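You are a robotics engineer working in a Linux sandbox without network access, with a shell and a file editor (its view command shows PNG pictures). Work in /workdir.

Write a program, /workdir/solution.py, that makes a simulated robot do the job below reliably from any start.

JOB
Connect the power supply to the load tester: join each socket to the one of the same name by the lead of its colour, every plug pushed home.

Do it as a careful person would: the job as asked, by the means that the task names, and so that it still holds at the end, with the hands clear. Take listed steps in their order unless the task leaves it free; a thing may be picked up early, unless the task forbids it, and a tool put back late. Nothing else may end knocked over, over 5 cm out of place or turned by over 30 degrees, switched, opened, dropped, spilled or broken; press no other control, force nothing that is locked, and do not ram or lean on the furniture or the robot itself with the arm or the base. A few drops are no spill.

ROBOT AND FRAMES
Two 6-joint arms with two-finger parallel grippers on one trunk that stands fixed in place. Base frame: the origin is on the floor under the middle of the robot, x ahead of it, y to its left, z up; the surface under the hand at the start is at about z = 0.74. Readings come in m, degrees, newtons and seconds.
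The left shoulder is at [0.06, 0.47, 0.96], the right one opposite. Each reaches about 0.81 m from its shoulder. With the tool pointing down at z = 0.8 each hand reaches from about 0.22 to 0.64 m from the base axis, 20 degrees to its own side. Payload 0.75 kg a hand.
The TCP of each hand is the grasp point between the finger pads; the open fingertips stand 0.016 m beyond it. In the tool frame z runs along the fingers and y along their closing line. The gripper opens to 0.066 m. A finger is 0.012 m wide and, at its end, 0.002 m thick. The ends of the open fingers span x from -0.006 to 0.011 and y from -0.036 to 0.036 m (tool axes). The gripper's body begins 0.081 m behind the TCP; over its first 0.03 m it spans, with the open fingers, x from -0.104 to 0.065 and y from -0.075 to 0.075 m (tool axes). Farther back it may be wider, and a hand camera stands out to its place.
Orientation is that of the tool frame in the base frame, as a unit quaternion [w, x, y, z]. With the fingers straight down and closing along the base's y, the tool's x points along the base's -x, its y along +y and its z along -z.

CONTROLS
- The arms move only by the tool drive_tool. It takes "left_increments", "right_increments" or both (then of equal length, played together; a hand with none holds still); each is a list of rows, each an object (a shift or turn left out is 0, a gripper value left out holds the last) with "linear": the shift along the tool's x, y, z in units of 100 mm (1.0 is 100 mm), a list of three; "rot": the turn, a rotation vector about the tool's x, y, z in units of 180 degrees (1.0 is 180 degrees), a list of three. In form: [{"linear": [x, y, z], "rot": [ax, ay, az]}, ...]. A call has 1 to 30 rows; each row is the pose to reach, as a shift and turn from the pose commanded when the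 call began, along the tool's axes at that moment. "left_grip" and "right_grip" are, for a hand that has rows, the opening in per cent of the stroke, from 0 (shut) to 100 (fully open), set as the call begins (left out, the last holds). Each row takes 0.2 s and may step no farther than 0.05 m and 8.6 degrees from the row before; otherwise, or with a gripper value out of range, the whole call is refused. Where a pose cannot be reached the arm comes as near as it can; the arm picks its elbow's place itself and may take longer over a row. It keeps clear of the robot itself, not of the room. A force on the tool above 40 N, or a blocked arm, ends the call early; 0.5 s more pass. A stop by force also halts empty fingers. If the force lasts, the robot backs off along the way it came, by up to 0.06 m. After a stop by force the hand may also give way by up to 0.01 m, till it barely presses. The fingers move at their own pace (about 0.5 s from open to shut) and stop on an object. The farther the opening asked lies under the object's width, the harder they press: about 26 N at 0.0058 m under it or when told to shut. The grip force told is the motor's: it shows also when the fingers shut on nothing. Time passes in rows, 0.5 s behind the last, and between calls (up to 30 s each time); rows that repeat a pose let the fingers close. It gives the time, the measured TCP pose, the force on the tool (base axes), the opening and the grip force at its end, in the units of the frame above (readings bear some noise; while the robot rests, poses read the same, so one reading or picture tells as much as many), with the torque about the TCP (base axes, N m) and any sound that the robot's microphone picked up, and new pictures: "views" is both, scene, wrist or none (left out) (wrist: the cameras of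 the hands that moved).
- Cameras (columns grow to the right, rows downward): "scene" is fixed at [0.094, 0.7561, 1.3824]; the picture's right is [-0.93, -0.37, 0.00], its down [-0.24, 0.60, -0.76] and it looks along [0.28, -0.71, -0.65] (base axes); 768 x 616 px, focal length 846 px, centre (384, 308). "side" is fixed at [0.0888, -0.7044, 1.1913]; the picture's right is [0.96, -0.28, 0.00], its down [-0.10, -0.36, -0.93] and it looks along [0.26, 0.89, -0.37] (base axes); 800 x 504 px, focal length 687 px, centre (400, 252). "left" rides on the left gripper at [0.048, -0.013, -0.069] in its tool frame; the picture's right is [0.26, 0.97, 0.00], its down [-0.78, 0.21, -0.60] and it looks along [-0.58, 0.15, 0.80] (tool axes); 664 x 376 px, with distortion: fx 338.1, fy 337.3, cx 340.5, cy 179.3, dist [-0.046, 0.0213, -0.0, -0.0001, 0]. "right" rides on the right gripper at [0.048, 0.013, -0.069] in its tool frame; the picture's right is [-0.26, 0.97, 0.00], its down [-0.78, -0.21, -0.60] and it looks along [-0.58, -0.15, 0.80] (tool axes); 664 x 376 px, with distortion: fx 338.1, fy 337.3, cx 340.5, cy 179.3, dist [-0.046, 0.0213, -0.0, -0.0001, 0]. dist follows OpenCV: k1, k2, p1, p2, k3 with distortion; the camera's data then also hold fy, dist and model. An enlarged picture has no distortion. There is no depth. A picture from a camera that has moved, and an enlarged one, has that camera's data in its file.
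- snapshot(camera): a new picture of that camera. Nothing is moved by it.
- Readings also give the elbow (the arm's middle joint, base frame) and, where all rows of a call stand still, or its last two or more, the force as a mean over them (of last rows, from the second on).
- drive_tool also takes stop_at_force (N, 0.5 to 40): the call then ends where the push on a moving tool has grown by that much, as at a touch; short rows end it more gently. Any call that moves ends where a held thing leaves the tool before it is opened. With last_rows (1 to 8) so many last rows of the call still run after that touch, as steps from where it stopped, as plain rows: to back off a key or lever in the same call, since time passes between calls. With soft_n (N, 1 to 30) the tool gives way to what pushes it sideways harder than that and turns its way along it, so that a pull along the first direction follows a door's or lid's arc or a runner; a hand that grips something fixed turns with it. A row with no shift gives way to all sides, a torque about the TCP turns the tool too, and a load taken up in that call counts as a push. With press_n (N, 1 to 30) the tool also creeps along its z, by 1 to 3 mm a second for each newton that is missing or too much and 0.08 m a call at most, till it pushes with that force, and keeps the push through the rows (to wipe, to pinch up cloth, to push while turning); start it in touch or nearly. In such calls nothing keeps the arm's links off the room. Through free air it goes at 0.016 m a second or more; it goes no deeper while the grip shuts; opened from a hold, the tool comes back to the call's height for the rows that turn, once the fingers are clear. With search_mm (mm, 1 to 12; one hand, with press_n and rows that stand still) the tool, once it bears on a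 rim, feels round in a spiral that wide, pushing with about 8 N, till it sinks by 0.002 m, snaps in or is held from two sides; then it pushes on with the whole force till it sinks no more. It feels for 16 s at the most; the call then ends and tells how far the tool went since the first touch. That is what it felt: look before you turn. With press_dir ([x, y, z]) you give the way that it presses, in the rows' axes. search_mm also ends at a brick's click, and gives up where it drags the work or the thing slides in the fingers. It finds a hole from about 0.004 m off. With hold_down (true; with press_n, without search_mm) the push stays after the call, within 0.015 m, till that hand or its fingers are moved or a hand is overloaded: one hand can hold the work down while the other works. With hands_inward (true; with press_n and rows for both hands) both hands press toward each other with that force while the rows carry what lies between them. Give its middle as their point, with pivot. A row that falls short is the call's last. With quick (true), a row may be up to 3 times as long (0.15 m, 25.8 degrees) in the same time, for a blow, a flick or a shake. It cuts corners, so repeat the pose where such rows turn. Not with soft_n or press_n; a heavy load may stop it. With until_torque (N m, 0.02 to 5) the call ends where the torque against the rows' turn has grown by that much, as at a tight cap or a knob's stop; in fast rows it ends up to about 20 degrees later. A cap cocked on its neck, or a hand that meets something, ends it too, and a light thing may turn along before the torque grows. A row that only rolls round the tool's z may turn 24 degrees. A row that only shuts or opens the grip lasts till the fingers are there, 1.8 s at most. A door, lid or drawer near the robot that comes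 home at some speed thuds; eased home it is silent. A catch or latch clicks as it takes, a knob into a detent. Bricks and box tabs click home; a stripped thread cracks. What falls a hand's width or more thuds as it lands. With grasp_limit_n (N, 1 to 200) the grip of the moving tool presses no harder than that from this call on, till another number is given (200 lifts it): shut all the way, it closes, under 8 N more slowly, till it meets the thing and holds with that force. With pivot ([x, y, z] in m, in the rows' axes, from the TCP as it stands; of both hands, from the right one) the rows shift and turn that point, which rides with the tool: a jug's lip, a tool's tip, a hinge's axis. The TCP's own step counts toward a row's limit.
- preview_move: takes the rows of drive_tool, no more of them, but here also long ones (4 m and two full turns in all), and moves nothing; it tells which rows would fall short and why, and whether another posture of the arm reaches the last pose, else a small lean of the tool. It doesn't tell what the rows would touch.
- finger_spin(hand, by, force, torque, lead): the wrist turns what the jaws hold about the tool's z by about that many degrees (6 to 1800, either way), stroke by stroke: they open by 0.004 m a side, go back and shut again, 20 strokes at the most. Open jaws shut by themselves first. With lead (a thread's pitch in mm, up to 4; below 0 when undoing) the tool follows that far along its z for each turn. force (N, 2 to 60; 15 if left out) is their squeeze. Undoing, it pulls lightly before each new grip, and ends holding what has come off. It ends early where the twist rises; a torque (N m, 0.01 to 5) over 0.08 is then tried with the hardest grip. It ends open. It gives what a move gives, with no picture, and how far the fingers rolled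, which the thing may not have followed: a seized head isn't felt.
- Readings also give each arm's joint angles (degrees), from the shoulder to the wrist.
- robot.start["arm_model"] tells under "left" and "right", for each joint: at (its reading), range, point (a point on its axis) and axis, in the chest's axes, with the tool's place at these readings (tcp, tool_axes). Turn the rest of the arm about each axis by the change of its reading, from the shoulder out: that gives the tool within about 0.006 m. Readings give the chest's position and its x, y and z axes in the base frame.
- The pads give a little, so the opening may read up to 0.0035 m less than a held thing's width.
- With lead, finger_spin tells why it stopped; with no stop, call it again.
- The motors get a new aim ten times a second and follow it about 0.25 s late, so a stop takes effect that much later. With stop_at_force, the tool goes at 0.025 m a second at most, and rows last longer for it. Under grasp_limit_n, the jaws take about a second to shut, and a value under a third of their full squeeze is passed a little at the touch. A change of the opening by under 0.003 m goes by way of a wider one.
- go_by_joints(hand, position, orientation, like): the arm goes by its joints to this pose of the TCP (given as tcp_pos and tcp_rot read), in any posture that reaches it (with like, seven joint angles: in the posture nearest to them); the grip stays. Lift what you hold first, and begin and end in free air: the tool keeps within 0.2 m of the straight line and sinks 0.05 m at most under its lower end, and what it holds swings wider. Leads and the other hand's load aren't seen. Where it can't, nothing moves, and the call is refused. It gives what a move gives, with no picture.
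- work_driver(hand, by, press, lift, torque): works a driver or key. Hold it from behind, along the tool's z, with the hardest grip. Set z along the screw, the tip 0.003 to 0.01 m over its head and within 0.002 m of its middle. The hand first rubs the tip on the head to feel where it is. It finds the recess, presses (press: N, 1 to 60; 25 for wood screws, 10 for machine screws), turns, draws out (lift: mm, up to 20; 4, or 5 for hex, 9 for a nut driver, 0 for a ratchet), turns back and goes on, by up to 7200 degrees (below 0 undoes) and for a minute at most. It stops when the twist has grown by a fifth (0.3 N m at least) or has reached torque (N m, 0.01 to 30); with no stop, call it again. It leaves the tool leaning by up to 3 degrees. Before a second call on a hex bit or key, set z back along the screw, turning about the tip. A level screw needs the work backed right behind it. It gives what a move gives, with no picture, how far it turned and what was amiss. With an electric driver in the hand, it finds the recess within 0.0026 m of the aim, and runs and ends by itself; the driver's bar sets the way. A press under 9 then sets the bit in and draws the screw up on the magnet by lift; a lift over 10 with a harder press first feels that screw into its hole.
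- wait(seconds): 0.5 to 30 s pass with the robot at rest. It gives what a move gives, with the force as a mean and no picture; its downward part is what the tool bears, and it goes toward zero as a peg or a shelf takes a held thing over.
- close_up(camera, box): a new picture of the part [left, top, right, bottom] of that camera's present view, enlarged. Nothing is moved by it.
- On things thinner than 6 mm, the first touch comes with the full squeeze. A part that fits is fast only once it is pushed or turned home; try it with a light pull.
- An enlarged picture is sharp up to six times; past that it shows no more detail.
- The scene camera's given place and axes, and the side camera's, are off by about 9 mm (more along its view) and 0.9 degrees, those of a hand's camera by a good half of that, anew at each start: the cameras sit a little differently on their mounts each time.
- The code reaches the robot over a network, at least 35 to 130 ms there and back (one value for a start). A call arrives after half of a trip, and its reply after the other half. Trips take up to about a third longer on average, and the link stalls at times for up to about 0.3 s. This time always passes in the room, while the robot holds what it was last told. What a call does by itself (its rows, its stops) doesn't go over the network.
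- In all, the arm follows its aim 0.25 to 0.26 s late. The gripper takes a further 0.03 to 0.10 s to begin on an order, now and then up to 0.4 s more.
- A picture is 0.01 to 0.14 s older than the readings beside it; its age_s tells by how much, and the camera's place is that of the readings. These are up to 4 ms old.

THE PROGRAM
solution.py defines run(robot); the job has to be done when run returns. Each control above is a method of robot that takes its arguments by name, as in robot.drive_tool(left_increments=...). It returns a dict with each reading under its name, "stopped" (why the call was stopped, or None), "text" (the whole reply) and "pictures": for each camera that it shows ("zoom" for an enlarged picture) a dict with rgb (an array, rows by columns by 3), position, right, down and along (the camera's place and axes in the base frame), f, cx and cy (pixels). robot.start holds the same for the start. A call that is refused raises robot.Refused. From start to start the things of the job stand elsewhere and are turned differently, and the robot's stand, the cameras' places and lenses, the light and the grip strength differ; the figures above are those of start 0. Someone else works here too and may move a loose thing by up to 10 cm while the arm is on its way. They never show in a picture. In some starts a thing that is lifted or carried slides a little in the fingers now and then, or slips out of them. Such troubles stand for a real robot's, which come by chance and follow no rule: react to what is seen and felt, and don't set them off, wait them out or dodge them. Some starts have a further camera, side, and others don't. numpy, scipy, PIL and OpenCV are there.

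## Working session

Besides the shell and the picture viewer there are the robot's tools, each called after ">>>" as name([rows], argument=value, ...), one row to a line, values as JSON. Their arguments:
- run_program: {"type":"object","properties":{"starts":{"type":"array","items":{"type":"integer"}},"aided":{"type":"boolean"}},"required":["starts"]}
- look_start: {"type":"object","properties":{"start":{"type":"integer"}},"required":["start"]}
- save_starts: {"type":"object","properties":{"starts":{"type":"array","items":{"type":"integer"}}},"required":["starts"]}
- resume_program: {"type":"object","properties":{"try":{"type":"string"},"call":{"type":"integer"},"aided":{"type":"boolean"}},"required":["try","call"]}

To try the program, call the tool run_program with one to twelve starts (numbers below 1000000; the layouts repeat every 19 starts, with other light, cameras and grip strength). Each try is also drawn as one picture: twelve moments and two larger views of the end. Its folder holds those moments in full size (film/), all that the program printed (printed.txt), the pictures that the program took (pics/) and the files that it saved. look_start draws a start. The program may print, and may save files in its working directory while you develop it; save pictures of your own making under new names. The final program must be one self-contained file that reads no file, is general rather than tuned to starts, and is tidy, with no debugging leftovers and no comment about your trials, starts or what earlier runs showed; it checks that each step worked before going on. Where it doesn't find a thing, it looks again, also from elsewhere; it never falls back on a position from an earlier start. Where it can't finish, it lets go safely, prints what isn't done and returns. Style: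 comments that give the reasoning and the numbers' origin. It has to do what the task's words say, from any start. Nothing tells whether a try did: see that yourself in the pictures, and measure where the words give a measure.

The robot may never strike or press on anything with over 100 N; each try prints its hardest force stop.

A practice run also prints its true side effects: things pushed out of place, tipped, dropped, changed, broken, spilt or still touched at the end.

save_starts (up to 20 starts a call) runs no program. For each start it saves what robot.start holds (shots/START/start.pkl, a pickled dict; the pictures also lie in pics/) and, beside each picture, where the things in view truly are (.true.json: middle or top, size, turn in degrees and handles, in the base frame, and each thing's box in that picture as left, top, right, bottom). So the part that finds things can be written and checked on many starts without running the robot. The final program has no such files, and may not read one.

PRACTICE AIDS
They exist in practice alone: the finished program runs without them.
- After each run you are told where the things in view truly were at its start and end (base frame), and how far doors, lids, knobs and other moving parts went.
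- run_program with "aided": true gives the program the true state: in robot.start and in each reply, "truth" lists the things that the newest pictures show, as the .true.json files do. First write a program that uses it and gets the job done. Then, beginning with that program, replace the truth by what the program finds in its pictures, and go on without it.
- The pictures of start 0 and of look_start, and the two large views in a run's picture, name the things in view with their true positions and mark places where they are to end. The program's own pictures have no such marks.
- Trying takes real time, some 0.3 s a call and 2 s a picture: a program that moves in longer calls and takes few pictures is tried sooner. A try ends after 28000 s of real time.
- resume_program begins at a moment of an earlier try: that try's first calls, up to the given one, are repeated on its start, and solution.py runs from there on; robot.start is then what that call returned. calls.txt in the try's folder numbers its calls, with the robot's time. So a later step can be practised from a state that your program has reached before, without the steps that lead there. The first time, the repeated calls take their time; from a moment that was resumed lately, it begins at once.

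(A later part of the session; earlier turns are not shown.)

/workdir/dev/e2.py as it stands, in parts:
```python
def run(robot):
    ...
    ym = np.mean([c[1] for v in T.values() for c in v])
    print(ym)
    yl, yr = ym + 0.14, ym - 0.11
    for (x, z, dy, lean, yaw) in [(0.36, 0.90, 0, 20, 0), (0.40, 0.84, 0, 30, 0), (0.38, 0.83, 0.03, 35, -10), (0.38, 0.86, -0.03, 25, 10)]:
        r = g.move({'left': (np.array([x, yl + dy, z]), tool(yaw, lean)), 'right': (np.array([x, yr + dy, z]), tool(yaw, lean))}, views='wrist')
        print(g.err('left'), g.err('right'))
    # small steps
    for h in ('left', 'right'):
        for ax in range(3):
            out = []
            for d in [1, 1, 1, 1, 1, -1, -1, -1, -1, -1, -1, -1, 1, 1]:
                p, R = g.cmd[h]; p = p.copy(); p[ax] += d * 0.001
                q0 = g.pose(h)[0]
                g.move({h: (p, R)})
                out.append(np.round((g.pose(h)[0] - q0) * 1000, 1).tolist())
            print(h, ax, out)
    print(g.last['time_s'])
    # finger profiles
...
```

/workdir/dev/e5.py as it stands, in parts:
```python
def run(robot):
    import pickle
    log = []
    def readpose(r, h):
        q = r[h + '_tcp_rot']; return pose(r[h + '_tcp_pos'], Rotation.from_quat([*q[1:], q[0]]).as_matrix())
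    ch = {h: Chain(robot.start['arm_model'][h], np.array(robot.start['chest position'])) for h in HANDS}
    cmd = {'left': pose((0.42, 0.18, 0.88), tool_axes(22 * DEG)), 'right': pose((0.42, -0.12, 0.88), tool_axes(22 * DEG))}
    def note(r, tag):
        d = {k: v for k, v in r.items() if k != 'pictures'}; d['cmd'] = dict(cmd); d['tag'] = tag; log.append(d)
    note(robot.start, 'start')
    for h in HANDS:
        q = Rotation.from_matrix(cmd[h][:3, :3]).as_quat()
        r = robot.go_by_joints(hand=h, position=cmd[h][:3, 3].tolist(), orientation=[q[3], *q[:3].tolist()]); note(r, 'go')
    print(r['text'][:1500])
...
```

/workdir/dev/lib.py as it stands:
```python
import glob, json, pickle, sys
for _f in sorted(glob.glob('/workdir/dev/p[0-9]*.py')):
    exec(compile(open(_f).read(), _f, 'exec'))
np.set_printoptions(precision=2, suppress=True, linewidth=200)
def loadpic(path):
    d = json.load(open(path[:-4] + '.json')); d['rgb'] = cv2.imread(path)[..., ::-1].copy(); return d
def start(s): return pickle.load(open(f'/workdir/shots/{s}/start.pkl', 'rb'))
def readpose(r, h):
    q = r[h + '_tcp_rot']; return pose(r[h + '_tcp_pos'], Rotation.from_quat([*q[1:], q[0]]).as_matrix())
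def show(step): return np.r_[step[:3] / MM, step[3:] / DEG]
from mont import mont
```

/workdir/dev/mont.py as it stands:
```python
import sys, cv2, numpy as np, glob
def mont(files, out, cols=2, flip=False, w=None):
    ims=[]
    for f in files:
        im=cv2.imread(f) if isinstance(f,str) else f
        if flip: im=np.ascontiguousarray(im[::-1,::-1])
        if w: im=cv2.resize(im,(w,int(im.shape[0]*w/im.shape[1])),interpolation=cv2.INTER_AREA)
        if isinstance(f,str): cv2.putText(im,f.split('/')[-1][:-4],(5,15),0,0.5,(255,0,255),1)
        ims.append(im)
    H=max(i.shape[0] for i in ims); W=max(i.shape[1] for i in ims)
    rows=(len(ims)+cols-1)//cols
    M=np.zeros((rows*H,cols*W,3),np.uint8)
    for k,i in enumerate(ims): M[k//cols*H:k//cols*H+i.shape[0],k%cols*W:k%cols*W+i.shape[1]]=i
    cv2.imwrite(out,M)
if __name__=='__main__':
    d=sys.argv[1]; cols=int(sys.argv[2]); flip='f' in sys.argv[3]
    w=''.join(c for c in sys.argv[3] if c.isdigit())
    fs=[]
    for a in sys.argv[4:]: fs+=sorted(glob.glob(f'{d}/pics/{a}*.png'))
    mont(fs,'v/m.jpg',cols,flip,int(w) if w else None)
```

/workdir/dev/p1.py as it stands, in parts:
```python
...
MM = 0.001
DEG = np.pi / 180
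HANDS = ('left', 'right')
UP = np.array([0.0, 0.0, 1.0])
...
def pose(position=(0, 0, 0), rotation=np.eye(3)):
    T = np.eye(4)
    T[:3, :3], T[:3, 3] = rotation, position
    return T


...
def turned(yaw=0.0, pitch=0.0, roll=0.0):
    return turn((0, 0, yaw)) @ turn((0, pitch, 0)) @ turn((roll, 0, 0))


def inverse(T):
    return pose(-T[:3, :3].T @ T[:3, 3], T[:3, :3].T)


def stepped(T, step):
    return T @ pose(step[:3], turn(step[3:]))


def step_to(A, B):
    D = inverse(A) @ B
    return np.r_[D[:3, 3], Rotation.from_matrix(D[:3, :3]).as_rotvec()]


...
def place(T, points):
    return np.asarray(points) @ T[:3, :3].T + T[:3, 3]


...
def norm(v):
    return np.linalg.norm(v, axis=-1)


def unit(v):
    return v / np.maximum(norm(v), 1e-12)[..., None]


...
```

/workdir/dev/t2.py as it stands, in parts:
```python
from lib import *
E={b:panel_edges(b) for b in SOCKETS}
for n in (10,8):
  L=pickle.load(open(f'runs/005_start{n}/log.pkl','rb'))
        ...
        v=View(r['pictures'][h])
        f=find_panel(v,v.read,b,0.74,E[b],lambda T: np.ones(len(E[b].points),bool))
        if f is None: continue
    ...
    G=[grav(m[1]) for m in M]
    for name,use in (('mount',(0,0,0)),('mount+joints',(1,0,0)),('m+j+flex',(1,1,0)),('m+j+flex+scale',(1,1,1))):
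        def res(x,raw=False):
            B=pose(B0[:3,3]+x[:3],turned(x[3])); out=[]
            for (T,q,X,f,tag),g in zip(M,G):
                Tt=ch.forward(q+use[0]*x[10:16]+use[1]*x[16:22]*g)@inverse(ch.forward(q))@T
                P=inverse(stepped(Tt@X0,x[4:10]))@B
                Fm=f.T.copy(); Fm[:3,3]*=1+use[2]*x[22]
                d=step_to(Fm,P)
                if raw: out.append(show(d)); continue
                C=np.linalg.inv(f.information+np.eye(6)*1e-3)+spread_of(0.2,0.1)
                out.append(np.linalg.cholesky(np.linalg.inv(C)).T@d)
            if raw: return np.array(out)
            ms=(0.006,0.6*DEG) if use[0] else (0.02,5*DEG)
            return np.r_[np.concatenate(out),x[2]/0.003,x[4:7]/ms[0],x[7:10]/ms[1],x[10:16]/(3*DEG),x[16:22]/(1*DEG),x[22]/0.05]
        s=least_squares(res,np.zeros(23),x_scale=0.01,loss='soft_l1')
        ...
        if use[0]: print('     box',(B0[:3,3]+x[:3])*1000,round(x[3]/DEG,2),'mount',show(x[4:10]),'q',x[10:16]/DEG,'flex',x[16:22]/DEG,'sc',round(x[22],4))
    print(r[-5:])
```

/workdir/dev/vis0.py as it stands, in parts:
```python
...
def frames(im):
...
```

```bash
cd /workdir; cp dev/p2.py dev/old_p2.py; cat > dev/p2.py <<'EOF'


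# ---------------------------------------------------------------- the things
# Sizes in mm, measured in close-up pictures of the parts.

COLOURS = ('orange', 'blue', 'red', 'yellow', 'green')
DARK = len(COLOURS)  # the fingers' "colour"
# Hue and how far it may stray, in degrees. Overexposed yellow drifts to 60.
HUES = {'red': (1, 11), 'orange': (24, 9), 'yellow': (49, 14), 'green': (132, 20), 'blue': (220, 16)}
# A box's frame: on the table under the middle of its panel, x into the box.
SOCKETS = {
    'supply': {'orange': (37.3, 21.3), 'blue': (-15.4, 21.3), 'red': (-62.0, 21.3),
               'yellow': (4.9, 57.5), 'green': (-39.7, 57.5)},
    'tester': {'orange': (90.5, 21.3), 'yellow': (33.9, 21.3), 'blue': (-14.7, 21.3),
               'green': (-61.2, 21.3), 'red': (-111.8, 21.3)}}
WIDTH = {'orange': 42.4, 'blue': 17.2, 'red': 25.6, 'yellow': 21.4, 'green': 13.0}
NOSE_HEIGHT = {c: 6.0 if c == 'red' else 9.6 for c in COLOURS}
FRAME_HEIGHT = {c: 16.7 if c == 'red' else 20.4 for c in COLOURS}
FRAME_RIM = 6.6
P = dict(front=12.0, back=-12.0, r=1.0, bw=1.0, bh=5.5, tail=-22.0, tw=4.0, nose=22.0, nw=2.0, grow=0.0, hh=6.5)
F = dict(x0=-5.0, x1=5.0, y0=0.0, t=2.0, zt=16.0, a=0.32, b=0.23, c=0.1, d=0.42)


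def socket_at(box, colour):
    return np.array([0.0, *SOCKETS[box][colour]]) * MM


class Solid:
    """A convex body between two rectangles that stand across one axis. Each rectangle
    is given as its place on that axis and its ranges on the other two, in mm."""

    def __init__(self, axis, first, second):
        corners = [np.insert([u, v], axis, at) for at, us, vs in (first, second) for u in us for v in vs]
        self.corners = np.array(corners, float) * MM
        # Corners are numbered in binary; a face is the four that agree in one bit.
        faces = [self.corners[[k for k in range(8) if (k >> bit & 1) == side]] for bit in range(3) for side in (0, 1)]
        normals = unit(np.array([np.cross(f[3] - f[0], f[2] - f[1]) for f in faces]))
        middles = np.mean(faces, 1)
        self.normals = normals * np.sign(((middles - self.corners.mean(0)) * normals).sum(1))[:, None]
        self.offsets = (self.normals * middles).sum(1)

    def outline(self, eye, pitch, trim, bevel=0.0):
        """Points on the silhouette as seen from `eye`: rows of place, direction, the way
        out and the edge's number. Corners are left out by `trim`."""
        facing, rows = self.normals @ eye > self.offsets, [np.zeros((0, 10))]
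        for k, bit in itertools.product(range(8), range(3)):
            sides = [2 * b + (k >> b & 1) for b in range(3) if b != bit]
            if k >> bit & 1 or facing[sides[0]] == facing[sides[1]]:
                continue
            a, b = self.corners[[k, k | 1 << bit]]
            along, length = unit(b - a), norm(b - a) - 2 * trim * MM
            count = max(2, int(round(length / MM / pitch)))
            points = (a + b) / 2 + np.outer((np.arange(count) + 0.5) / count - 0.5, along) * length
            ridge = self.normals[sides].sum(0)
            out = unit(np.cross(along, a - eye))
            out *= np.sign(out @ ridge)
            rows.append(np.c_[points + bevel * MM * (out - ridge), np.tile([*along, *out, 3 * k + bit], (count, 1))])
        return np.concatenate(rows)

    def entry(self, eye, points, grown=0.0):
        """Where the ray from `eye` through each point enters, as a share of the way to
        the point; infinite where it misses."""
        speed = (points - eye) @ self.normals.T
        share = (self.offsets + grown * MM - self.normals @ eye) / np.where(np.abs(speed) < 1e-12, 1e-12, speed)
        enter = np.where(speed < 0, share, 0).max(-1)
        return np.where(enter <= np.where(speed >= 0, share, np.inf).min(-1), enter, np.inf)


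class Edges:
    """Points on a thing's edges, each with the edge's direction, the way out of the
    coloured patch, the edge's number and the patch's colour."""

    def __init__(self, rows):
        self.rows = rows
        self.points, self.along, self.out = rows[:, :3], rows[:, 3:6], rows[:, 6:9]
        self.segment, self.colour = rows[:, 9].astype(int), rows[:, 10].astype(int)

    def only(self, chosen):
        return Edges(self.rows[chosen])


def tinted(rows, colour, first=0):
    return np.c_[rows[:, :9], rows[:, 9] + first, np.full(len(rows), colour)]


class Panel:
    """A box's panel. Its edges are those of the sockets' coloured frames."""
    depth = 2.5

    def __init__(self, box):
        rows = []
        for k, colour in enumerate(COLOURS):
            y, z = SOCKETS[box][colour]
            w, h = (WIDTH[colour] + FRAME_RIM) / 2, FRAME_HEIGHT[colour] / 2
            frame = Solid(0, *((x, (y - w, y + w), (z - h, z + h)) for x in (0, 1)))
            rows.append(tinted(frame.outline(socket_at(box, colour) - (1e3, 0, 0), 1.5, 2), k, 24 * k))
        self.frames = Edges(np.concatenate(rows))

    def edges(self, eye):
        return self.frames


class Plug:
    """A plug's shape, about its middle, with x along its nose: a cream nose, a coloured
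    body with rounded edges, and a black boot that tapers to the cable."""
    depth = 1.5

    def __init__(self, colour):
        def section(x, half_width, half_height):
            return x, (-half_width, half_width), (-half_height, half_height)

        self.colour, half, nose = COLOURS.index(colour), WIDTH[colour] / 2, NOSE_HEIGHT[colour] / 2
        self.body = Solid(0, section(P['back'], half + P['grow'], P['hh']), section(P['front'], half + P['grow'], P['hh']))
        self.nose = Solid(0, section(P['front'], half - P['nw'], nose), section(P['nose'], half - P['nw'], nose))
        self.boot = Solid(0, section(P['tail'], P['tw'], P['tw']), section(P['back'], half - P['bw'], P['bh']))

    def edges(self, eye):
        """Where the body's colour ends: its own silhouette, and the other parts' before it."""
        rows = self.body.outline(eye, 1.0, 1.5, P['r'])
        free = [part.entry(eye, rows[:, :3], 0.5) > 1 for part in (self.nose, self.boot)]
        found = [tinted(rows[free[0] & free[1]], self.colour)]
        for k, part in enumerate((self.nose, self.boot)):
            rows = part.outline(eye, 1.0, 1.0) * np.r_[np.ones(6), -np.ones(3), 1]
            behind = self.body.entry(eye, rows[:, :3] - 0.8 * MM * rows[:, 6:9])
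            found.append(tinted(rows[(behind > 0.98) & (behind < np.inf)], self.colour, 24 * (k + 1)))
        return Edges(np.concatenate(found))


class Fingers:
    """The two fingers at some opening, in the tool frame."""
    depth = 1.5

    def __init__(self, opening, length=30):
        def section(up, side):
            inner = opening / MM / 2 + F['y0']
            return (F['zt'] - up, (F['x0'] - F['a'] * up, F['x1'] + F['b'] * up),
                    (side * (inner + F['c'] * up), side * (inner + F['t'] + F['d'] * up)))

        self.top = (F['zt'] - length) * MM
        self.solids = [Solid(2, section(0, side), section(length, side)) for side in (-1, 1)]

    def edges(self, eye):
        rows = np.concatenate([tinted(solid.outline(eye, 1.0, 0.5), DARK, 24 * k)
                               for k, solid in enumerate(self.solids)])
        return Edges(rows[rows[:, 2] > self.top + 1e-5])

    def hide(self, eye, points, grown):
        return np.minimum(*(solid.entry(eye, points, grown) for solid in self.solids)) < 1


# ---------------------------------------------------------------- pictures

def colour_scores(rgb):
    """For each pixel and each of COLOURS, 0 to 1: how surely it has that colour. The last
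    score is darkness, as a logarithm, so that its steps don't depend on the exposure."""
    hsv = cv2.cvtColor(np.float32(rgb) / 255, cv2.COLOR_RGB2HSV)
    vivid = np.clip((hsv[..., 1] - 0.24) / 0.16, 0, 1) * np.clip((hsv[..., 1] * hsv[..., 2] - 0.04) / 0.04, 0, 1)
    scores = []
    for colour in COLOURS:
        hue, spread = HUES[colour]
        off = np.abs((hsv[..., 0] - hue + 180) % 360 - 180)
        scores.append(vivid * np.clip((spread - off) / 4 + 0.5, 0, 1))
    return np.stack(scores + [-np.log(np.clip(hsv[..., 2], 0.2, 0.6))], -1)


def sample(image, uv):
    uv = np.float32(uv)
    return cv2.remap(image, uv[..., 0], uv[..., 1], cv2.INTER_LINEAR, borderMode=cv2.BORDER_REPLICATE)


class View:
    """A picture with its camera's lens. `screens` lists what is known to block the sight:
    (solid, the camera's pose in that solid's frame, margin in mm)."""

    def __init__(self, picture):
        self.rgb = np.float32(picture['rgb'])
        self.size = np.array(self.rgb.shape[1::-1])
        self.f = np.array([picture['f'], picture.get('fy', picture['f'])])
        # The centre is given from the picture's corner; pixels are counted by their middles.
        self.centre = np.array([picture['cx'], picture['cy']]) - 0.5
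        self.k1, self.k2 = picture.get('dist', (0, 0))[:2]
        axes = np.array([picture['right'], picture['down'], picture['along']]).T
        self.read = pose(picture['position'], Rotation.from_matrix(axes).as_matrix())
        self.screens = []

    def project(self, X):
        xy = X[..., :2] / np.maximum(X[..., 2:], 1e-3)
        r2 = np.minimum((xy ** 2).sum(-1, keepdims=True), 3.0)
        return xy * (1 + self.k1 * r2 + self.k2 * r2 ** 2) * self.f + self.centre

    def rays(self, uv):
        bent = (np.asarray(uv, float) - self.centre) / self.f
        xy = bent
        for _ in range(4):
            r2 = (xy ** 2).sum(-1, keepdims=True)
            xy = bent / (1 + self.k1 * r2 + self.k2 * r2 ** 2)
        return unit(np.concatenate([xy, np.ones_like(xy[..., :1])], -1))

    def shows(self, X):
        """Which points, in the camera's axes, are in the picture and not hidden."""
        uv = self.project(X)
        seen = ((uv >= 3) & (uv <= self.size - 4)).all(-1) & (X[..., 2] > 0.01)
        for solid, camera, margin in self.screens:
            seen &= solid.entry(camera[:3, 3], place(camera, X), margin) >= 1
        return seen


def find_edges(view, uv, normal, colour, reach, depth):
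    """Look along each normal, up to `reach` pixels, for the place where its colour ends.
    The colour is to fill `depth` pixels before it. Gives the offsets and their worth."""
    side = int(np.clip(depth, 2, 5))
    steps = np.arange(-reach - side, reach + side + 1)
    scores = colour_scores(sample(view.rgb, uv[:, None] + steps[:, None] * normal[:, None]))
    total = np.cumsum(scores[np.arange(len(uv)), :, colour], 1)
    total = np.pad(total, ((0, 0), (1, 0)))
    fall = (2 * total[:, side:-side] - total[:, :-2 * side] - total[:, 2 * side:]) / side
    places = np.arange(fall.shape[1]) - reach - 0.5
    best = np.argmax(fall - 0.3 * (places / (reach + 1)) ** 2, 1)
    offset, worth = places[best], fall[np.arange(len(uv)), best]
    # Finer: where the pixels are half way between the colours on the two sides.
    half = min(side + 0.5, 3.0)
    steps = np.linspace(-half, half, 13)
    for _ in range(2):
        line = sample(view.rgb, uv[:, None] + (offset[:, None] + steps)[..., None] * normal[:, None])
        line = line - 0.7 * line.mean(-1, keepdims=True)
        inner, outer = line[:, :2].mean(1), line[:, -2:].mean(1)
        change = inner - outer
        share = np.einsum('nkc,nc->nk', line - outer[:, None], change) / ((change ** 2).sum(1)[:, None] + 1)
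        share = np.clip(share, -0.2, 1.2)
        offset = offset + np.clip((share.mean(1) - 0.5) * 2 * half * 13 / 12, -1.5, 1.5)
    return offset, np.clip((worth - 0.25) / 0.3, 0, 1) * np.clip(norm(change) / 12, 0, 1)


class Fit:
    """A thing's pose in a camera's axes, what the picture alone tells of it (the
    information matrix of a step), and how many of its edge points were found."""

    def __init__(self, T, information, found, expected):
        self.T, self.information, self.found, self.expected = T, information, found, expected
        self.share = found / max(expected, 1)


def fit_edges(view, thing, T, prior, spread, reaches=(4, 2, 1, 0.5)):
    """Move the pose T till the thing's edges lie on the picture's. `prior` is the pose
    believed beforehand and `spread` the covariance of a step from it. The search narrows
    through `reaches`, in mm."""
    stiffness = np.linalg.inv(spread)
    for reach in reaches:
        edges = thing.edges(inverse(T)[:3, 3])
        edges = edges.only(view.shows(place(T, edges.points)))
        points = edges.points
        if len(points) < 6:
            return Fit(T, np.zeros((6, 6)), 0, len(points))
        scale = view.f[0] * MM / place(T, points.mean(0))[2]
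        pixels = int(np.clip(round(reach * scale), 2, 150))
        uv, along, out = (view.project(place(T, points + 1e-4 * way)) for way in (0, edges.along, edges.out))
        normal = unit(along - uv)[:, ::-1] * (1, -1)
        normal *= np.where((normal * (out - uv)).sum(1) < 0, -1, 1)[:, None]
        offset, worth = find_edges(view, uv, normal, edges.colour, pixels, thing.depth * scale)
        target = uv + offset[:, None] * normal
        # The points of one edge share its error, so together they count as two or three.
        crowd = np.maximum(np.bincount(edges.segment)[edges.segment] / 2.5, 1)
        noise = np.hypot(0.2, 0.04 * scale)

        def misses(pose_):
            return ((view.project(place(pose_, points)) - target) * normal).sum(1)

        for narrowing in (0.7, 0.45, 0.3, 0.2):
            miss = misses(T)
            J = np.stack([(misses(stepped(T, d)) - miss) / 1e-5 for d in np.eye(6) * 1e-5], 1)
            band = max(pixels * narrowing, 2 * noise)
            weight = worth / (1 + (miss / band) ** 2) ** 2 / crowd / max(noise, band / 3) ** 2
            information = J.T @ (weight[:, None] * J)
            pull = J.T @ (weight * miss) + stiffness @ step_to(prior, T)
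            T = stepped(T, -np.linalg.solve(information + stiffness, pull))
    hit = (worth > 0.3) & (np.abs(misses(T)) < max(0.9, 0.25 * scale))
    fit = Fit(T, information, int(hit.sum()), len(points))
    fit.edges, fit.hit, fit.target, fit.normal, fit.worth, fit.miss = edges, hit, target, normal, worth, misses(T) / scale
    return fit


def spread_of(shift, angle):
    return np.diag(np.r_[np.ones(3) * shift * MM, np.ones(3) * angle * DEG] ** 2)


def frame_blobs(view):
    """Hollow patches of colour, as (colour, ray to the middle, angular width)."""
    blobs, scores = [], colour_scores(view.rgb)
    for k, colour in enumerate(COLOURS):
        mask = np.uint8(scores[..., k] > 0.4)
        for contour in cv2.findContours(mask, cv2.RETR_EXTERNAL, cv2.CHAIN_APPROX_SIMPLE)[0]:
            hull = cv2.convexHull(contour)
            moments = cv2.moments(hull)
            if moments['m00'] < 40:
                continue
            middle = np.array([moments['m10'], moments['m01']]) / moments['m00']
            core = middle + 0.25 * (hull[:, 0] - middle)
            if sample(np.float32(mask), core[None]).mean() < 0.35:
                blobs.append((colour, view.rays(middle), max(cv2.minAreaRect(hull)[1]) / view.f[0]))
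    return blobs


def find_panel(view, camera, box, table):
    """Find a box by its pattern of frames, knowing only that it stands on the table and
    faces the robot. Gives its Fit, or None."""
    blobs, best, R = frame_blobs(view), None, camera[:3, :3].T
    tried = set()
    for pair in itertools.combinations(blobs, 2):
        if pair[0][0] == pair[1][0]:
            continue
        across = [np.eye(3) - np.outer(ray, ray) for _, ray, _ in pair]
        shift = -np.linalg.solve(sum(across) + 1e-9 * np.eye(3),
                                 sum(A @ R @ socket_at(box, b[0]) for A, b in zip(across, pair)))
        T = pose(shift, R)
        if shift[2] < 0.03 or abs((camera @ T)[2, 3] - table) > 0.06:
            continue
        matched = {}
        for k, (colour, ray, width) in enumerate(blobs):
            X = place(T, socket_at(box, colour))
            size = width * norm(X) / MM / (WIDTH[colour] + FRAME_RIM)
            if norm(X - ray * (X @ ray)) < 0.011 and 0.5 < size < 1.9:
                matched[colour] = k
        key = tuple(sorted(matched.values()))
        if len(matched) < 3 or key in tried:
            continue
        tried.add(key)

        def misses(step):
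            X = place(stepped(T, step), [socket_at(box, blobs[k][0]) for k in key])
            return np.r_[(unit(X) - [blobs[k][1] for k in key]).ravel() / 0.004, step[3:] / (4 * DEG)]

        near = stepped(T, least_squares(misses, np.zeros(6), loss='soft_l1', x_scale=0.01).x)
        fit = fit_edges(view, Panel(box), near, T, spread_of(40, 5))
        if fit.found > 70 and (best is None or fit.found > best.found):
            best = fit
    return best
EOF
cat >> dev/lib.py <<'EOF'
def overlay(view, fits, s=1, crop=None):
    im = cv2.resize(np.uint8(view.rgb)[..., ::-1], None, fx=s, fy=s, interpolation=cv2.INTER_CUBIC); allp = []
    for f in fits:
        if not hasattr(f, 'edges'): continue
        uv = (view.project(place(f.T, f.edges.points)) + 0.5) * s - 0.5; allp.append(uv)
        for p, h in zip(uv, f.hit): cv2.circle(im, tuple(int(round(x * 8)) for x in p), 8, (255, 255, 0) if h else (255, 0, 255), -1, cv2.LINE_AA, 3)
    if crop and allp:
        p = np.concatenate(allp); c = (p.min(0) + p.max(0)) / 2; r = max(p.max(0) - p.min(0)) * 0.5 * 1.6
        M = np.array([[crop / 2 / r, 0, crop / 2 - c[0] * crop / 2 / r], [0, crop / 2 / r, crop / 2 - c[1] * crop / 2 / r]]); im = cv2.warpAffine(im, M, (crop, crop))
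    return im
EOF
cat > dev/t6.py <<'EOF'
from lib import *
# finger model: joint fit of the shape and per-start mounts
items=[]
X0={h:np.mean([ (inverse(readpose(start(n),h))@View(start(n)['pictures'][h]).read) for n in range(19)],0) for h in HANDS}
for n in range(19):
    s=start(n)
    for h in HANDS: items.append(((n,h),View(s['pictures'][h]),0.066))
for h in HANDS:
    for k,w in (('001',0.066),('002',0.0429),('003',0.0429)): items.append(((105,h),View(loadpic(f'runs/004_start5/pics/{k}_{h}.png')),w))
    for k in ('001','002','003','006'): items.append(((110,h),View(loadpic(f'runs/005_start10/pics/{k}_{h}.png')),0.066))
items.append(((100,'left'),View(loadpic('runs/002_start0/pics/013_left.png')),0.0))
for k in ('001','004'): items.append(((100,'left'),View(loadpic(f'runs/002_start0/pics/{k}_left.png')),0.066))
keys=sorted(set(i[0] for i in items)); T={k:inverse(X0[k[1]]) for k in keys}; names=list(F)
for it in range(4):
    fits=[]
    for key,v,w in items:
        prior=inverse(X0[key[1]])
        f=fit_edges(v,Fingers(w),T[key],prior,spread_of(5,0.6),(12,8,5,3,1.5) if it==0 else (3,1.5,0.7)); fits.append(f)
        if w==0.066 and f.share>0.3: T[key]=f.T
    print(it,np.round([f.share for f in fits],1))
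    def res(x):
        for k,nm in enumerate(names): F[nm]=x[k]
        out=[]
        for (key,v,w),f in zip(items,fits):
            st=x[9+6*keys.index(key):][:6]*np.r_[[MM]*3,[DEG]*3]; Tk=inverse(stepped(X0[key[1]],st)); fg=Fingers(w)
            for seg in np.unique(f.edges.segment):
                m=(f.edges.segment==seg)&(f.worth>0.5)
                if m.sum()<3: continue
                so=fg.solids[seg//24]; k,bit=divmod(seg%24,3); a,b=place(Tk,so.corners[[k,k|1<<bit]]); nrm=unit(np.cross(a,b))
                out.append(v.rays(f.target[m][::2])@nrm*338)
        st=x[9:].reshape(-1,6)
        return np.r_[np.concatenate(out),(st/[3,3,3,.3,.3,.3]).ravel(),st.mean(0)*30]
    x=np.r_[[F[n] for n in names],np.concatenate([show(step_to(X0[k[1]],inverse(T[k]))) for k in keys])]
    s=least_squares(res,x,loss='cauchy',max_nfev=6,x_scale='jac'); res(s.x)
    for k in keys: T[k]=inverse(stepped(X0[k[1]],s.x[9+6*keys.index(k):][:6]*np.r_[[MM]*3,[DEG]*3]))
    print({n:round(F[n],3) for n in names},np.median(abs(s.fun)),s.x[9:].reshape(-1,6).std(0),flush=True)
print({k:show(step_to(X0[k[1]],inverse(T[k]))) for k in keys if k[0]>=100})
mont([overlay(items[i][1],[fits[i]]) for i in (0,3,39,46,52,20)],'v/m.jpg',2,True)
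EOF
time python3 dev/t6.py
```

```text
0 [0.9 0.9 0.9 0.8 0.9 0.9 0.8 0.6 0.9 0.8 0.9 0.8 0.8 0.9 0.9 0.9 0.9 0.9 0.9 0.9 0.9 0.8 0.9 0.8 0.8 0.9 0.9 0.8 0.9 0.9 0.7 0.8 0.8 0.8 1.  0.7 0.9 0.7 0.8 1.  1.  0.8 0.9 0.7 0.9 0.6 0.9 0.9 0.3
 0.7 0.5 0.7 0.1 0.6 0.5]
{'x0': np.float64(-4.765), 'x1': np.float64(5.012), 'y0': np.float64(0.083), 't': np.float64(2.332), 'zt': np.float64(16.008), 'a': np.float64(0.346), 'b': np.float64(0.228), 'c': np.float64(0.1), 'd': np.float64(0.425)} 0.1338984964145198 [3.46 2.77 5.12 0.35 0.21 0.47]
1 [0.9 0.9 0.9 0.9 1.  0.9 0.8 0.7 0.9 0.9 0.9 0.9 0.8 0.8 0.9 0.9 0.9 0.9 0.9 0.9 0.9 0.8 0.9 0.8 0.8 1.  0.9 0.9 0.9 0.9 0.7 0.9 0.8 0.8 1.  0.8 0.9 0.6 0.8 1.  1.  0.8 0.9 0.7 0.9 0.6 0.9 0.9 0.6
 0.7 0.5 0.7 0.1 0.7 0.5]
{'x0': np.float64(-3.421), 'x1': np.float64(6.334), 'y0': np.float64(0.152), 't': np.float64(2.646), 'zt': np.float64(17.051), 'a': np.float64(0.351), 'b': np.float64(0.212), 'c': np.float64(0.094), 'd': np.float64(0.405)} 0.10689009559634746 [3.31 2.83 5.11 0.28 0.34 0.4 ]
2 [0.9 0.8 0.9 0.8 1.  0.9 0.8 0.8 0.9 0.9 0.9 0.9 0.8 0.8 0.9 0.9 0.9 0.9 0.9 0.9 0.9 0.8 0.8 0.8 0.8 1.  0.9 0.9 0.9 0.9 0.7 0.8 0.8 0.8 1.  0.7 0.9 0.7 0.8 1.  1.  0.8 0.9 0.7 0.8 0.6 0.9 0.9 0.6
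 0.8 0.5 0.8 0.1 0.6 0.5]
{'x0': np.float64(-2.857), 'x1': np.float64(7.083), 'y0': np.float64(0.211), 't': np.float64(2.154), 'zt': np.float64(17.816), 'a': np.float64(0.353), 'b': np.float64(0.199), 'c': np.float64(0.093), 'd': np.float64(0.42)} 0.10969359640314225 [3.33 2.69 5.11 0.31 0.39 0.39]
Still running in the background as job /tmp/bash_jobs.1000/0cd7bc78b1d6 (pid 1885).
```

```bash
cd /workdir; kill -- -$(cat /tmp/bash_jobs.1000/0cd7bc78b1d6/pid); python3 - <<'EOF'
s=open('dev/t6.py').read()
i=s.index('    def res(x):'); j=s.index("    for k in keys: T[k]=inverse")
s=s[:i]+'''    U=np.r_[[MM]*3,[DEG]*3]
    data=[]
    for (key,v,w),f in zip(items,fits):
        if f.share<0.3: continue
        data.append((key,w,[(seg,v.rays(f.target[m][::2])) for seg in np.unique(f.edges.segment) for m in [(f.edges.segment==seg)&(f.worth>0.5)] if m.sum()>2]))
    def one(fg,st,key,segs):
        Tk=inverse(stepped(X0[key[1]],st*U)); out=[]
        for seg,rays in segs:
            so=fg.solids[seg//24]; k,bit=divmod(seg%24,3); a,b=place(Tk,so.corners[[k,k|1<<bit]]); out.append(rays@unit(np.cross(a,b))*338)
        return np.concatenate(out)
    x=np.r_[[F[n] for n in names],np.concatenate([show(step_to(X0[k[1]],inverse(T[k]))) for k in keys])]
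    for gn in range(4):
        def fingers(p):
            F.update(zip(names,p)); return {w:Fingers(w) for w in (0.066,0.0429,0.0)}
        fs=[fingers(x[:9]+d) for d in np.eye(9)*1e-4]; f0=fingers(x[:9])
        pr=np.r_[np.zeros(9),np.tile(1/np.array([3.3,3.3,5,.35,.35,.35])**2,len(keys))]; H=np.diag(pr); g=pr*x; allr=[]
        for key,w,segs in data:
            o=9+6*keys.index(key); st=x[o:o+6]; r=one(f0[w],st,key,segs); allr.append(r)
            J=np.stack([(one(f[w],st,key,segs)-r)/1e-4 for f in fs]+[(one(f0[w],st+d,key,segs)-r)/1e-4 for d in np.eye(6)*1e-4],1)
            W=1/(1+(r/0.6)**2)/0.3**2/6; idx=np.r_[0:9,o:o+6]
            H[np.ix_(idx,idx)]+=J.T@(W[:,None]*J); g[idx]+=J.T@(W*r)
        x=x-np.linalg.solve(H+1e-6*np.eye(len(x)),g)
    F.update(zip(names,x[:9]))
    class s: pass
    s.x=x; s.fun=np.concatenate(allr); print('sd',np.sqrt(np.diag(np.linalg.inv(H)))[:15])
'''+s[j:]
s=s.replace("{n:round(F[n],3) for n in names}","{n:round(float(F[n]),3) for n in names}").replace("print(it,np.round([f.share for f in fits],1))","").replace('range(4):\n    fits','range(3):\n    fits')
open('dev/t6.py','w').write(s)
EOF
export OMP_NUM_THREADS=1 OPENBLAS_NUM_THREADS=1; time timeout 300 python3 dev/t6.py; ps aux --sort=-%cpu | head -4 | cut -c1-150
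```

```text
sd [0.62 0.62 0.08 0.29 0.71 0.01 0.   0.   0.01 0.47 0.57 0.76 0.21 0.25 0.08]
{'x0': -1.525, 'x1': 8.195, 'y0': 0.055, 't': 2.592, 'zt': 17.327, 'a': 0.357, 'b': 0.208, 'c': 0.097, 'd': 0.415} 0.09260584384963012 [3.08 2.7  5.07 0.2  0.17 0.3 ]
sd [0.62 0.62 0.08 0.29 0.71 0.01 0.   0.   0.01 0.47 0.58 0.76 0.21 0.25 0.08]
{'x0': -1.528, 'x1': 8.202, 'y0': 0.056, 't': 2.575, 'zt': 17.315, 'a': 0.358, 'b': 0.207, 'c': 0.098, 'd': 0.417} 0.08480041627148106 [3.09 2.73 5.08 0.2  0.17 0.29]
sd [0.62 0.62 0.08 0.29 0.71 0.01 0.   0.   0.01 0.47 0.57 0.76 0.21 0.25 0.08]
{'x0': -1.536, 'x1': 8.19, 'y0': 0.057, 't': 2.592, 'zt': 17.33, 'a': 0.358, 'b': 0.207, 'c': 0.098, 'd': 0.416} 0.08547750985466948 [3.08 2.72 5.08 0.2  0.17 0.29]
{(100, 'left'): array([-0.63, -1.87, -2.3 ,  0.11, -0.21,  0.4 ]), (105, 'left'): array([ 1.5 ,  1.4 , -1.86, -0.36,  0.3 , -0.24]), (105, 'right'): array([ 1.48,  1.25, -2.39, -0.15, -0.11, -0.43]), (110, 'left'): array([ 5.79, -0.94,  0.63,  0.36,  0.17,  0.38]), (110, 'right'): array([ 4.95,  1.81, -0.02, -0.29, -0.17,  0.42])}
USER       PID %CPU %MEM    VSZ   RSS TTY      STAT START   TIME COMMAND
root         1  0.4  0.3  67056 12520 ?        S<Ll 15:19   0:17 /process_api --firecracker-init --addr 0.0.0.0:2024 --max-ws-buffer-size 32768 --bloc
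root      1832  0.4  0.0      0     0 ?        I    16:05   0:03 [kdamond.0]
real	0m21.011s
user	0m20.083s
sys	0m0.527s
```

View /workdir/v/m.jpg

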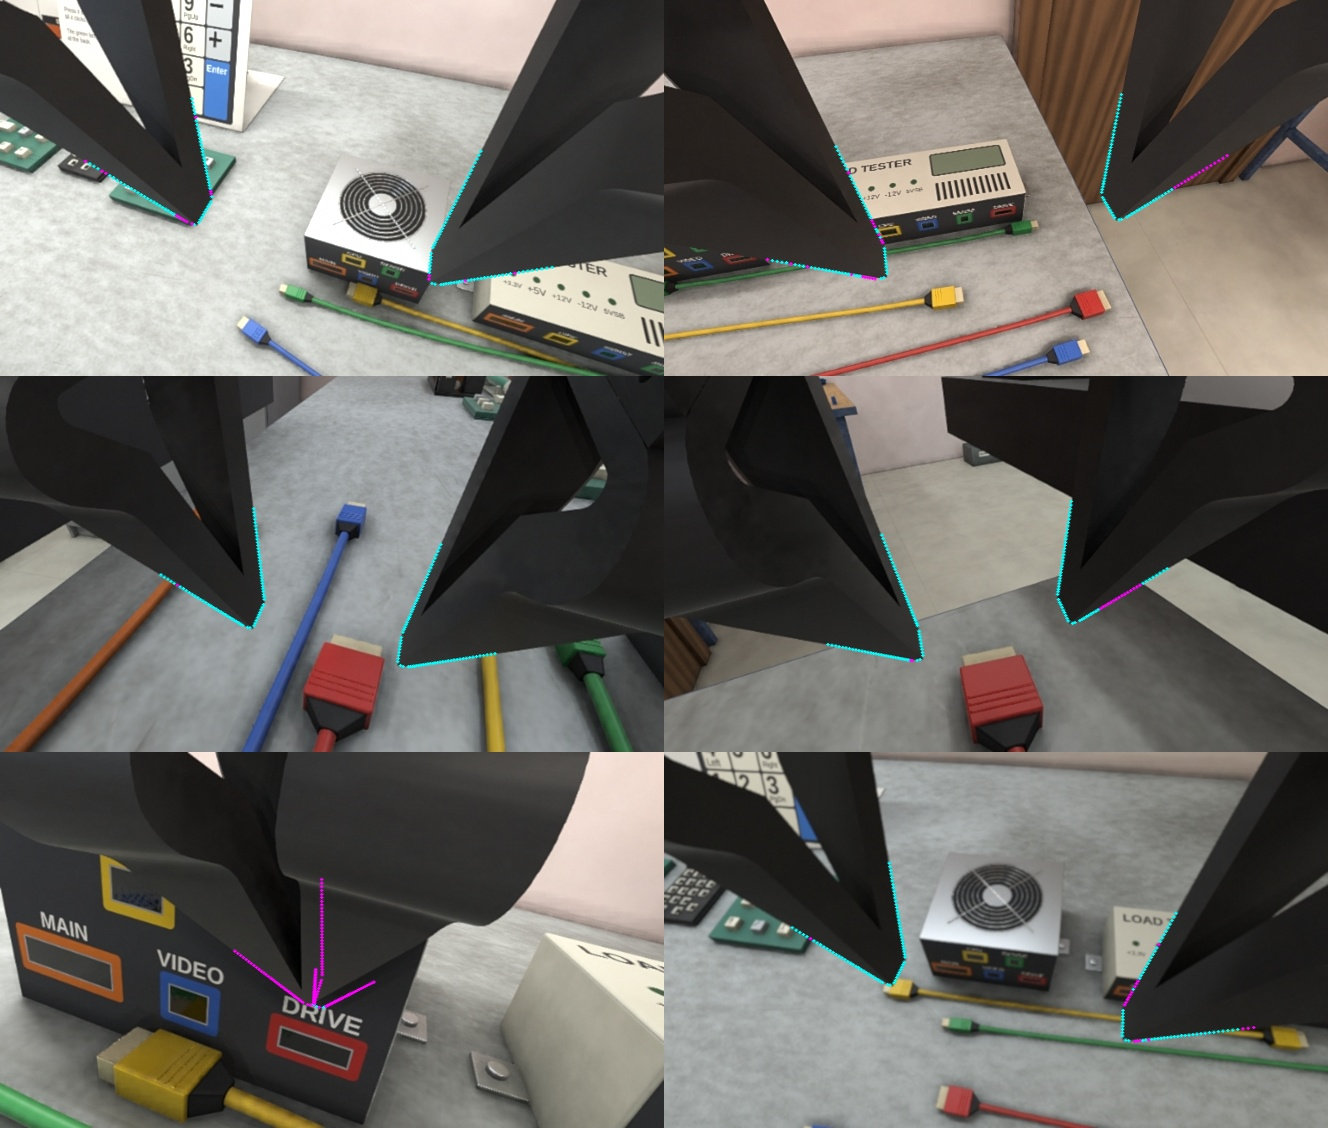

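```bash
cd /workdir; python3 - <<'EOF'
s=open('dev/t2.py').read()
s=s.replace("E={b:panel_edges(b) for b in SOCKETS}\n","F.update(x0=-1.5,x1=8.2,y0=0.05,t=2.6,zt=17.3,a=0.358,b=0.207,c=0.098,d=0.416)\n").replace("find_panel(v,v.read,b,0.74,E[b],lambda T: np.ones(len(E[b].points),bool))","find_panel(v,v.read,b,0.74)")
s=s.replace("(('mount',(0,0,0)),('mount+joints',(1,0,0)),('m+j+flex',(1,1,0)),('m+j+flex+scale',(1,1,1)))","(('mount+joints',(1,0,0)),)").replace("    print(r[-5:])","""    for r in L[1:5]:
        v=View(r['pictures'][h]); f=fit_edges(v,Fingers(0.066),inverse(X0),inverse(X0),spread_of(5,0.4),(12,8,5,3,1.5,0.7)); print('     fingers',round(f.share,2),show(step_to(X0,inverse(f.T))))""").replace("x[2]/0.003","x[2]/0.03")
open('dev/t2.py','w').write(s)
EOF
export OMP_NUM_THREADS=1 OPENBLAS_NUM_THREADS=1; time timeout 400 python3 dev/t2.py
```

```text
10 left mount+joints 16 cost 38 rms [0.23 0.26 0.4  0.11 0.32 0.1 ]
     box [459.69 199.39 746.09] -0.71 mount [ 5.73 -2.16 -2.17  0.05  0.13  0.19] q [ 0.   -0.53  0.37  1.42  2.2  -5.32] flex [0. 0. 0. 0. 0. 0.] sc 0.0
     fingers 0.82 [ 6.03 -2.12  0.03  0.01  0.03  0.36]
     fingers 0.93 [ 6.05 -2.24 -0.08 -0.09  0.01  0.32]
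     fingers 0.74 [ 6.15 -2.05 -0.03  0.05 -0.03  0.37]
     fingers 0.64 [ 6.05 -2.16 -0.06 -0.04  0.02  0.3 ]
10 right mount+joints 17 cost 84 rms [0.49 0.27 0.45 0.21 1.46 0.16]
     box [463.97 -60.03 751.62] 0.67 mount [ 4.67  2.47 -3.37 -0.44  0.02  0.08] q [-0.   -0.49 -0.23  1.86  1.27  3.01] flex [0. 0. 0. 0. 0. 0.] sc 0.0
     fingers 0.64 [ 4.78  2.47 -0.11 -0.11 -0.12  0.42]
     fingers 0.75 [ 5.12  1.77 -0.08 -0.65 -0.27  0.54]
     fingers 0.51 [ 4.87  2.56 -0.1  -0.04 -0.16  0.47]
     fingers 0.76 [ 5.1   1.66 -0.05 -0.72 -0.26  0.53]
8 left mount+joints 17 cost 82 rms [0.73 0.61 0.52 0.24 0.43 0.22]
     box [526.26 206.5  748.18] 0.12 mount [-0.27 -1.11 -9.58 -0.47 -0.52 -0.4 ] q [ 0.   -0.34 -0.02 -1.26 -1.19  0.83] flex [0. 0. 0. 0. 0. 0.] sc 0.0
     fingers 0.72 [-0.39 -0.8  -5.35 -0.23 -0.23 -0.55]
     fingers 0.64 [-0.42 -0.85 -5.44 -0.29 -0.23 -0.58]
     fingers 0.8 [-0.41 -1.02 -5.42 -0.41 -0.23 -0.6 ]
     fingers 0.85 [-0.57 -1.27 -5.36 -0.54 -0.15 -0.6 ]
8 right mount+joints 17 cost 74 rms [0.57 0.36 0.39 0.18 0.92 0.26]
     box [529.01 -73.92 751.59] -0.53 mount [ 6.48  4.31 -1.48  0.36  0.47  0.13] q [ 0.   -0.13 -0.54 -2.49 -0.09 -2.55] flex [0. 0. 0. 0. 0. 0.] sc 0.0
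     fingers 0.55 [7.4  3.31 1.51 0.32 0.07 0.55]
     fingers 0.7 [ 6.99  2.53  1.39 -0.3   0.32  0.53]
     fingers 0.75 [ 7.46  2.7   1.61 -0.09  0.02  0.48]
     fingers 0.77 [ 7.52  2.75  1.6  -0.05 -0.01  0.47]
real	0m44.225s
user	0m43.273s
sys	0m1.073s
```

```bash
cd /workdir; sed -i 's/^F = dict(.*/F = dict(x0=-1.5, x1=8.2, y0=0.05, t=2.6, zt=16.0, a=0.358, b=0.207, c=0.098, d=0.416)/' dev/p2.py
python3 - <<'EOF'
s=open('/workdir/dev/p2.py').read()
s=s.replace("""section(P['back'], half - P['bw'], P['bh']))
""","""section(P['back'], half - P['bw'], P['bh']))
        self.stub = Solid(0, section(P['tail'] - 10, 2.5, 2.5), section(P['tail'], 2.5, 2.5))
""")
open('/workdir/dev/p2.py','w').write(s)
EOF
cat > dev/p3.py <<'EOF'


def plug_patches(view, camera, colour, level):
    """Patches of a lead's colour that are thicker than its cable, each as the point where
    the ray through its middle meets that level. The cable's radius is 3 mm and the thinnest
    plug's half width 6.5 mm; the threshold lies between them."""
    mask = np.uint8(colour_scores(view.rgb)[..., COLOURS.index(colour)] > 0.45)
    mask = cv2.morphologyEx(mask, cv2.MORPH_CLOSE, np.ones((3, 3), np.uint8))
    radius = cv2.distanceTransform(mask, cv2.DIST_L2, 5) - 0.5
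    rows, columns = np.nonzero(radius > 2)
    rays = view.rays(np.c_[columns, rows])
    far = (level - camera[2, 3]) / np.minimum(rays @ camera[2, :3], -1e-3)
    thick = (radius[rows, columns] * far * rays[:, 2] ** 1.5 / view.f[0] > 4.4 * MM) & (far < 0.7)
    core = np.zeros_like(mask)
    core[rows[thick], columns[thick]] = 1
    labels = cv2.connectedComponents(core)[1][rows, columns]
    return [place(camera, (rays * far[:, None])[labels == k].mean(0)) for k in np.unique(labels[thick])]


class Patch:
    """The pixels about a place in a picture, to compare a plug's looks with."""

    def __init__(self, view, middle, colour):
        across = unit(np.cross(middle, (0, 1, 0)))
        grid = np.stack(np.meshgrid(*[np.arange(-33, 34, 1.75) * MM] * 2), -1).reshape(-1, 2)
        points = middle + grid @ [across, np.cross(unit(middle), across)]
        self.points = points[view.shows(points)]
        rgb = sample(view.rgb, view.project(np.r_[self.points, [middle]])[None])
        self.tint = colour_scores(rgb)[0, :-1, colour]
        self.light = rgb[0, :-1].max(-1)

    def likeness(self, plug, T):
        """0 to 1: body and cable coloured, nothing of that colour round them, the boot
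        darker than the nose. Also the share of the body that has its colour."""
        back = inverse(T)
        points = place(back, self.points)
        entries = np.array([part.entry(back[:3, 3], points) for part in (plug.body, plug.stub, plug.boot, plug.nose)])
        label = np.where(entries.min(0) < np.inf, entries.argmin(0), 4)

        def mean(values, part, unseen):
            return (values[label == part].sum() + unseen) / ((label == part).sum() + 1)

        body = mean(self.tint, 0, 0)
        stray = self.tint[label >= 2].sum() / ((label == 0).sum() + 20)
        usual = mean(self.light, 0, 100)
        contrast = np.clip((mean(self.light, 3, 0.7 * usual) - mean(self.light, 2, 0.7 * usual)) / usual, -0.5, 0.5)
        return 0.5 * (body - stray) + 0.2 * mean(self.tint, 1, 0.5) + 0.6 * contrast, body


def find_plugs(view, camera, colour, table, wanted):
    """The plugs of that colour that lie on the table at places which `wanted` accepts.
    Gives their Fits, each with a `likeness`."""
    plug, fits, back = Plug(colour), [], inverse(camera)
    for point in plug_patches(view, camera, colour, table + 7.5 * MM):
        if not wanted(point) or not view.shows(place(back, point)):
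            continue
        patch = Patch(view, place(back, point), plug.colour)
        guesses = [back @ pose(point - MM * UP, turned(yaw)) for yaw in np.arange(0, 360, 15) * DEG]
        guess = max(guesses, key=lambda T: patch.likeness(plug, T)[0])
        # Flat on the table, or propped up by a cable: the latter has to show in the picture.
        flat, propped = (np.diag([8 * MM, 8 * MM, lift * MM, tilt * DEG, tilt * DEG, 25 * DEG]) ** 2
                         for lift, tilt in ((1.0, 1.5), (4.0, 12.0)))
        fit = fit_edges(view, plug, guess, guess, flat, (5, 3, 1.5, 0.7))
        other = fit_edges(view, plug, fit.T, guess, propped, (3, 2, 1.2, 0.7))
        if other.share > fit.share + 0.15:
            fit = other
        fit.likeness, fit.covered = patch.likeness(plug, fit.T)
        fits.append(fit)
    return fits
EOF
cat > dev/t7.py <<'EOF'
from lib import *
import time
files=[f'runs/002_start0/pics/{k}_zoom.png' for k in ('002','003','005','008','009','010','011')]+[f'runs/004_start5/pics/{k}_{h}.png' for k in ('001','002','003','017') for h in HANDS]+[f'runs/004_start5/pics/{k}_zoom.png' for k in ('012','013','018','019')]
out=[]; t=time.time()
for f in files:
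    v=View(loadpic(f)); lvl=0.74
    if '01' in f and 'start5' in f and f.split('/')[-1][:3] in('012','013','018','019','017'): lvl=0.74+(0.06 if f.split('/')[-1][:3] in ('012','013') else 0.032)
    for c in COLOURS:
        for fit in find_plugs(v,v.read,c,lvl,lambda p:True):
            fit=fit_edges(v,Plug(c),fit.T,fit.T,spread_of(10,10),(3,2,1,0.5)) if fit.likeness>0.5 else fit
            if fit.likeness>0.5 and fit.expected>30: out.append((f,v,c,fit))
            print(f.split('/')[-1],c,round(fit.likeness,2),fit.found,fit.expected,'|',end='')
print(time.time()-t)
pickle.dump([(f,c,fit.T) for f,v,c,fit in out],open('v/plugs.pkl','wb'))
mont([overlay(v,[fit],3,250) for f,v,c,fit in out],'v/m.jpg',6,True)
EOF
export OMP_NUM_THREADS=1 OPENBLAS_NUM_THREADS=1; time timeout 400 python3 dev/t7.py
```

```text
Traceback (most recent call last):
  File "/workdir/dev/t7.py", line 11, in <module>
    if fit.likeness>0.5 and fit.expected>30: out.append((f,v,c,fit))
       ^^^^^^^^^^^^
AttributeError: 'Fit' object has no attribute 'likeness'

real	0m1.486s
user	0m1.216s
sys	0m0.149s
```

```bash
cd /workdir; sed -i 's/            fit=fit_edges(v,Plug(c),fit.T,fit.T,spread_of(10,10),(3,2,1,0.5)) if fit.likeness>0.5 else fit/            lk=fit.likeness; fit=fit_edges(v,Plug(c),fit.T,fit.T,spread_of(10,10),(3,2,1,0.5)); fit.likeness=lk/' dev/t7.py; export OMP_NUM_THREADS=1 OPENBLAS_NUM_THREADS=1; time timeout 400 python3 dev/t7.py
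```

```text
002_zoom.png yellow 0.88 57 73 |003_zoom.png green 0.82 71 81 |005_zoom.png yellow 0.5 32 69 |005_zoom.png green 0.49 30 56 |005_zoom.png green -0.15 9 32 |001_left.png orange 0.46 22 96 |001_left.png blue 0.82 95 109 |001_left.png red 0.62 5 47 |001_left.png yellow 0.55 32 88 |001_left.png green 0.9 77 82 |001_right.png orange 0.44 3 81 |001_right.png blue 0.0 11 100 |002_left.png blue 0.19 53 119 |002_left.png red 0.95 111 115 |002_right.png orange 0.78 47 70 |002_right.png red 0.86 106 115 |003_left.png blue 0.16 36 93 |003_left.png red 0.93 111 115 |003_right.png blue 0.15 42 89 |003_right.png red 0.92 109 115 |017_left.png red 0.1 22 46 |017_left.png yellow 0.08 33 101 |017_left.png green 0.46 24 80 |017_right.png orange 0.44 21 65 |017_right.png orange -1.61 0 139 |017_right.png orange -0.51 0 140 |017_right.png red 0.21 34 75 |017_right.png green 0.38 27 79 |012_zoom.png red 0.72 61 110 |013_zoom.png red 0.77 70 109 |018_zoom.png red 0.3 25 74 |019_zoom.png red 0.87 81 108 |12.39419436454773
real	0m13.335s
user	0m12.920s
sys	0m0.655s
```

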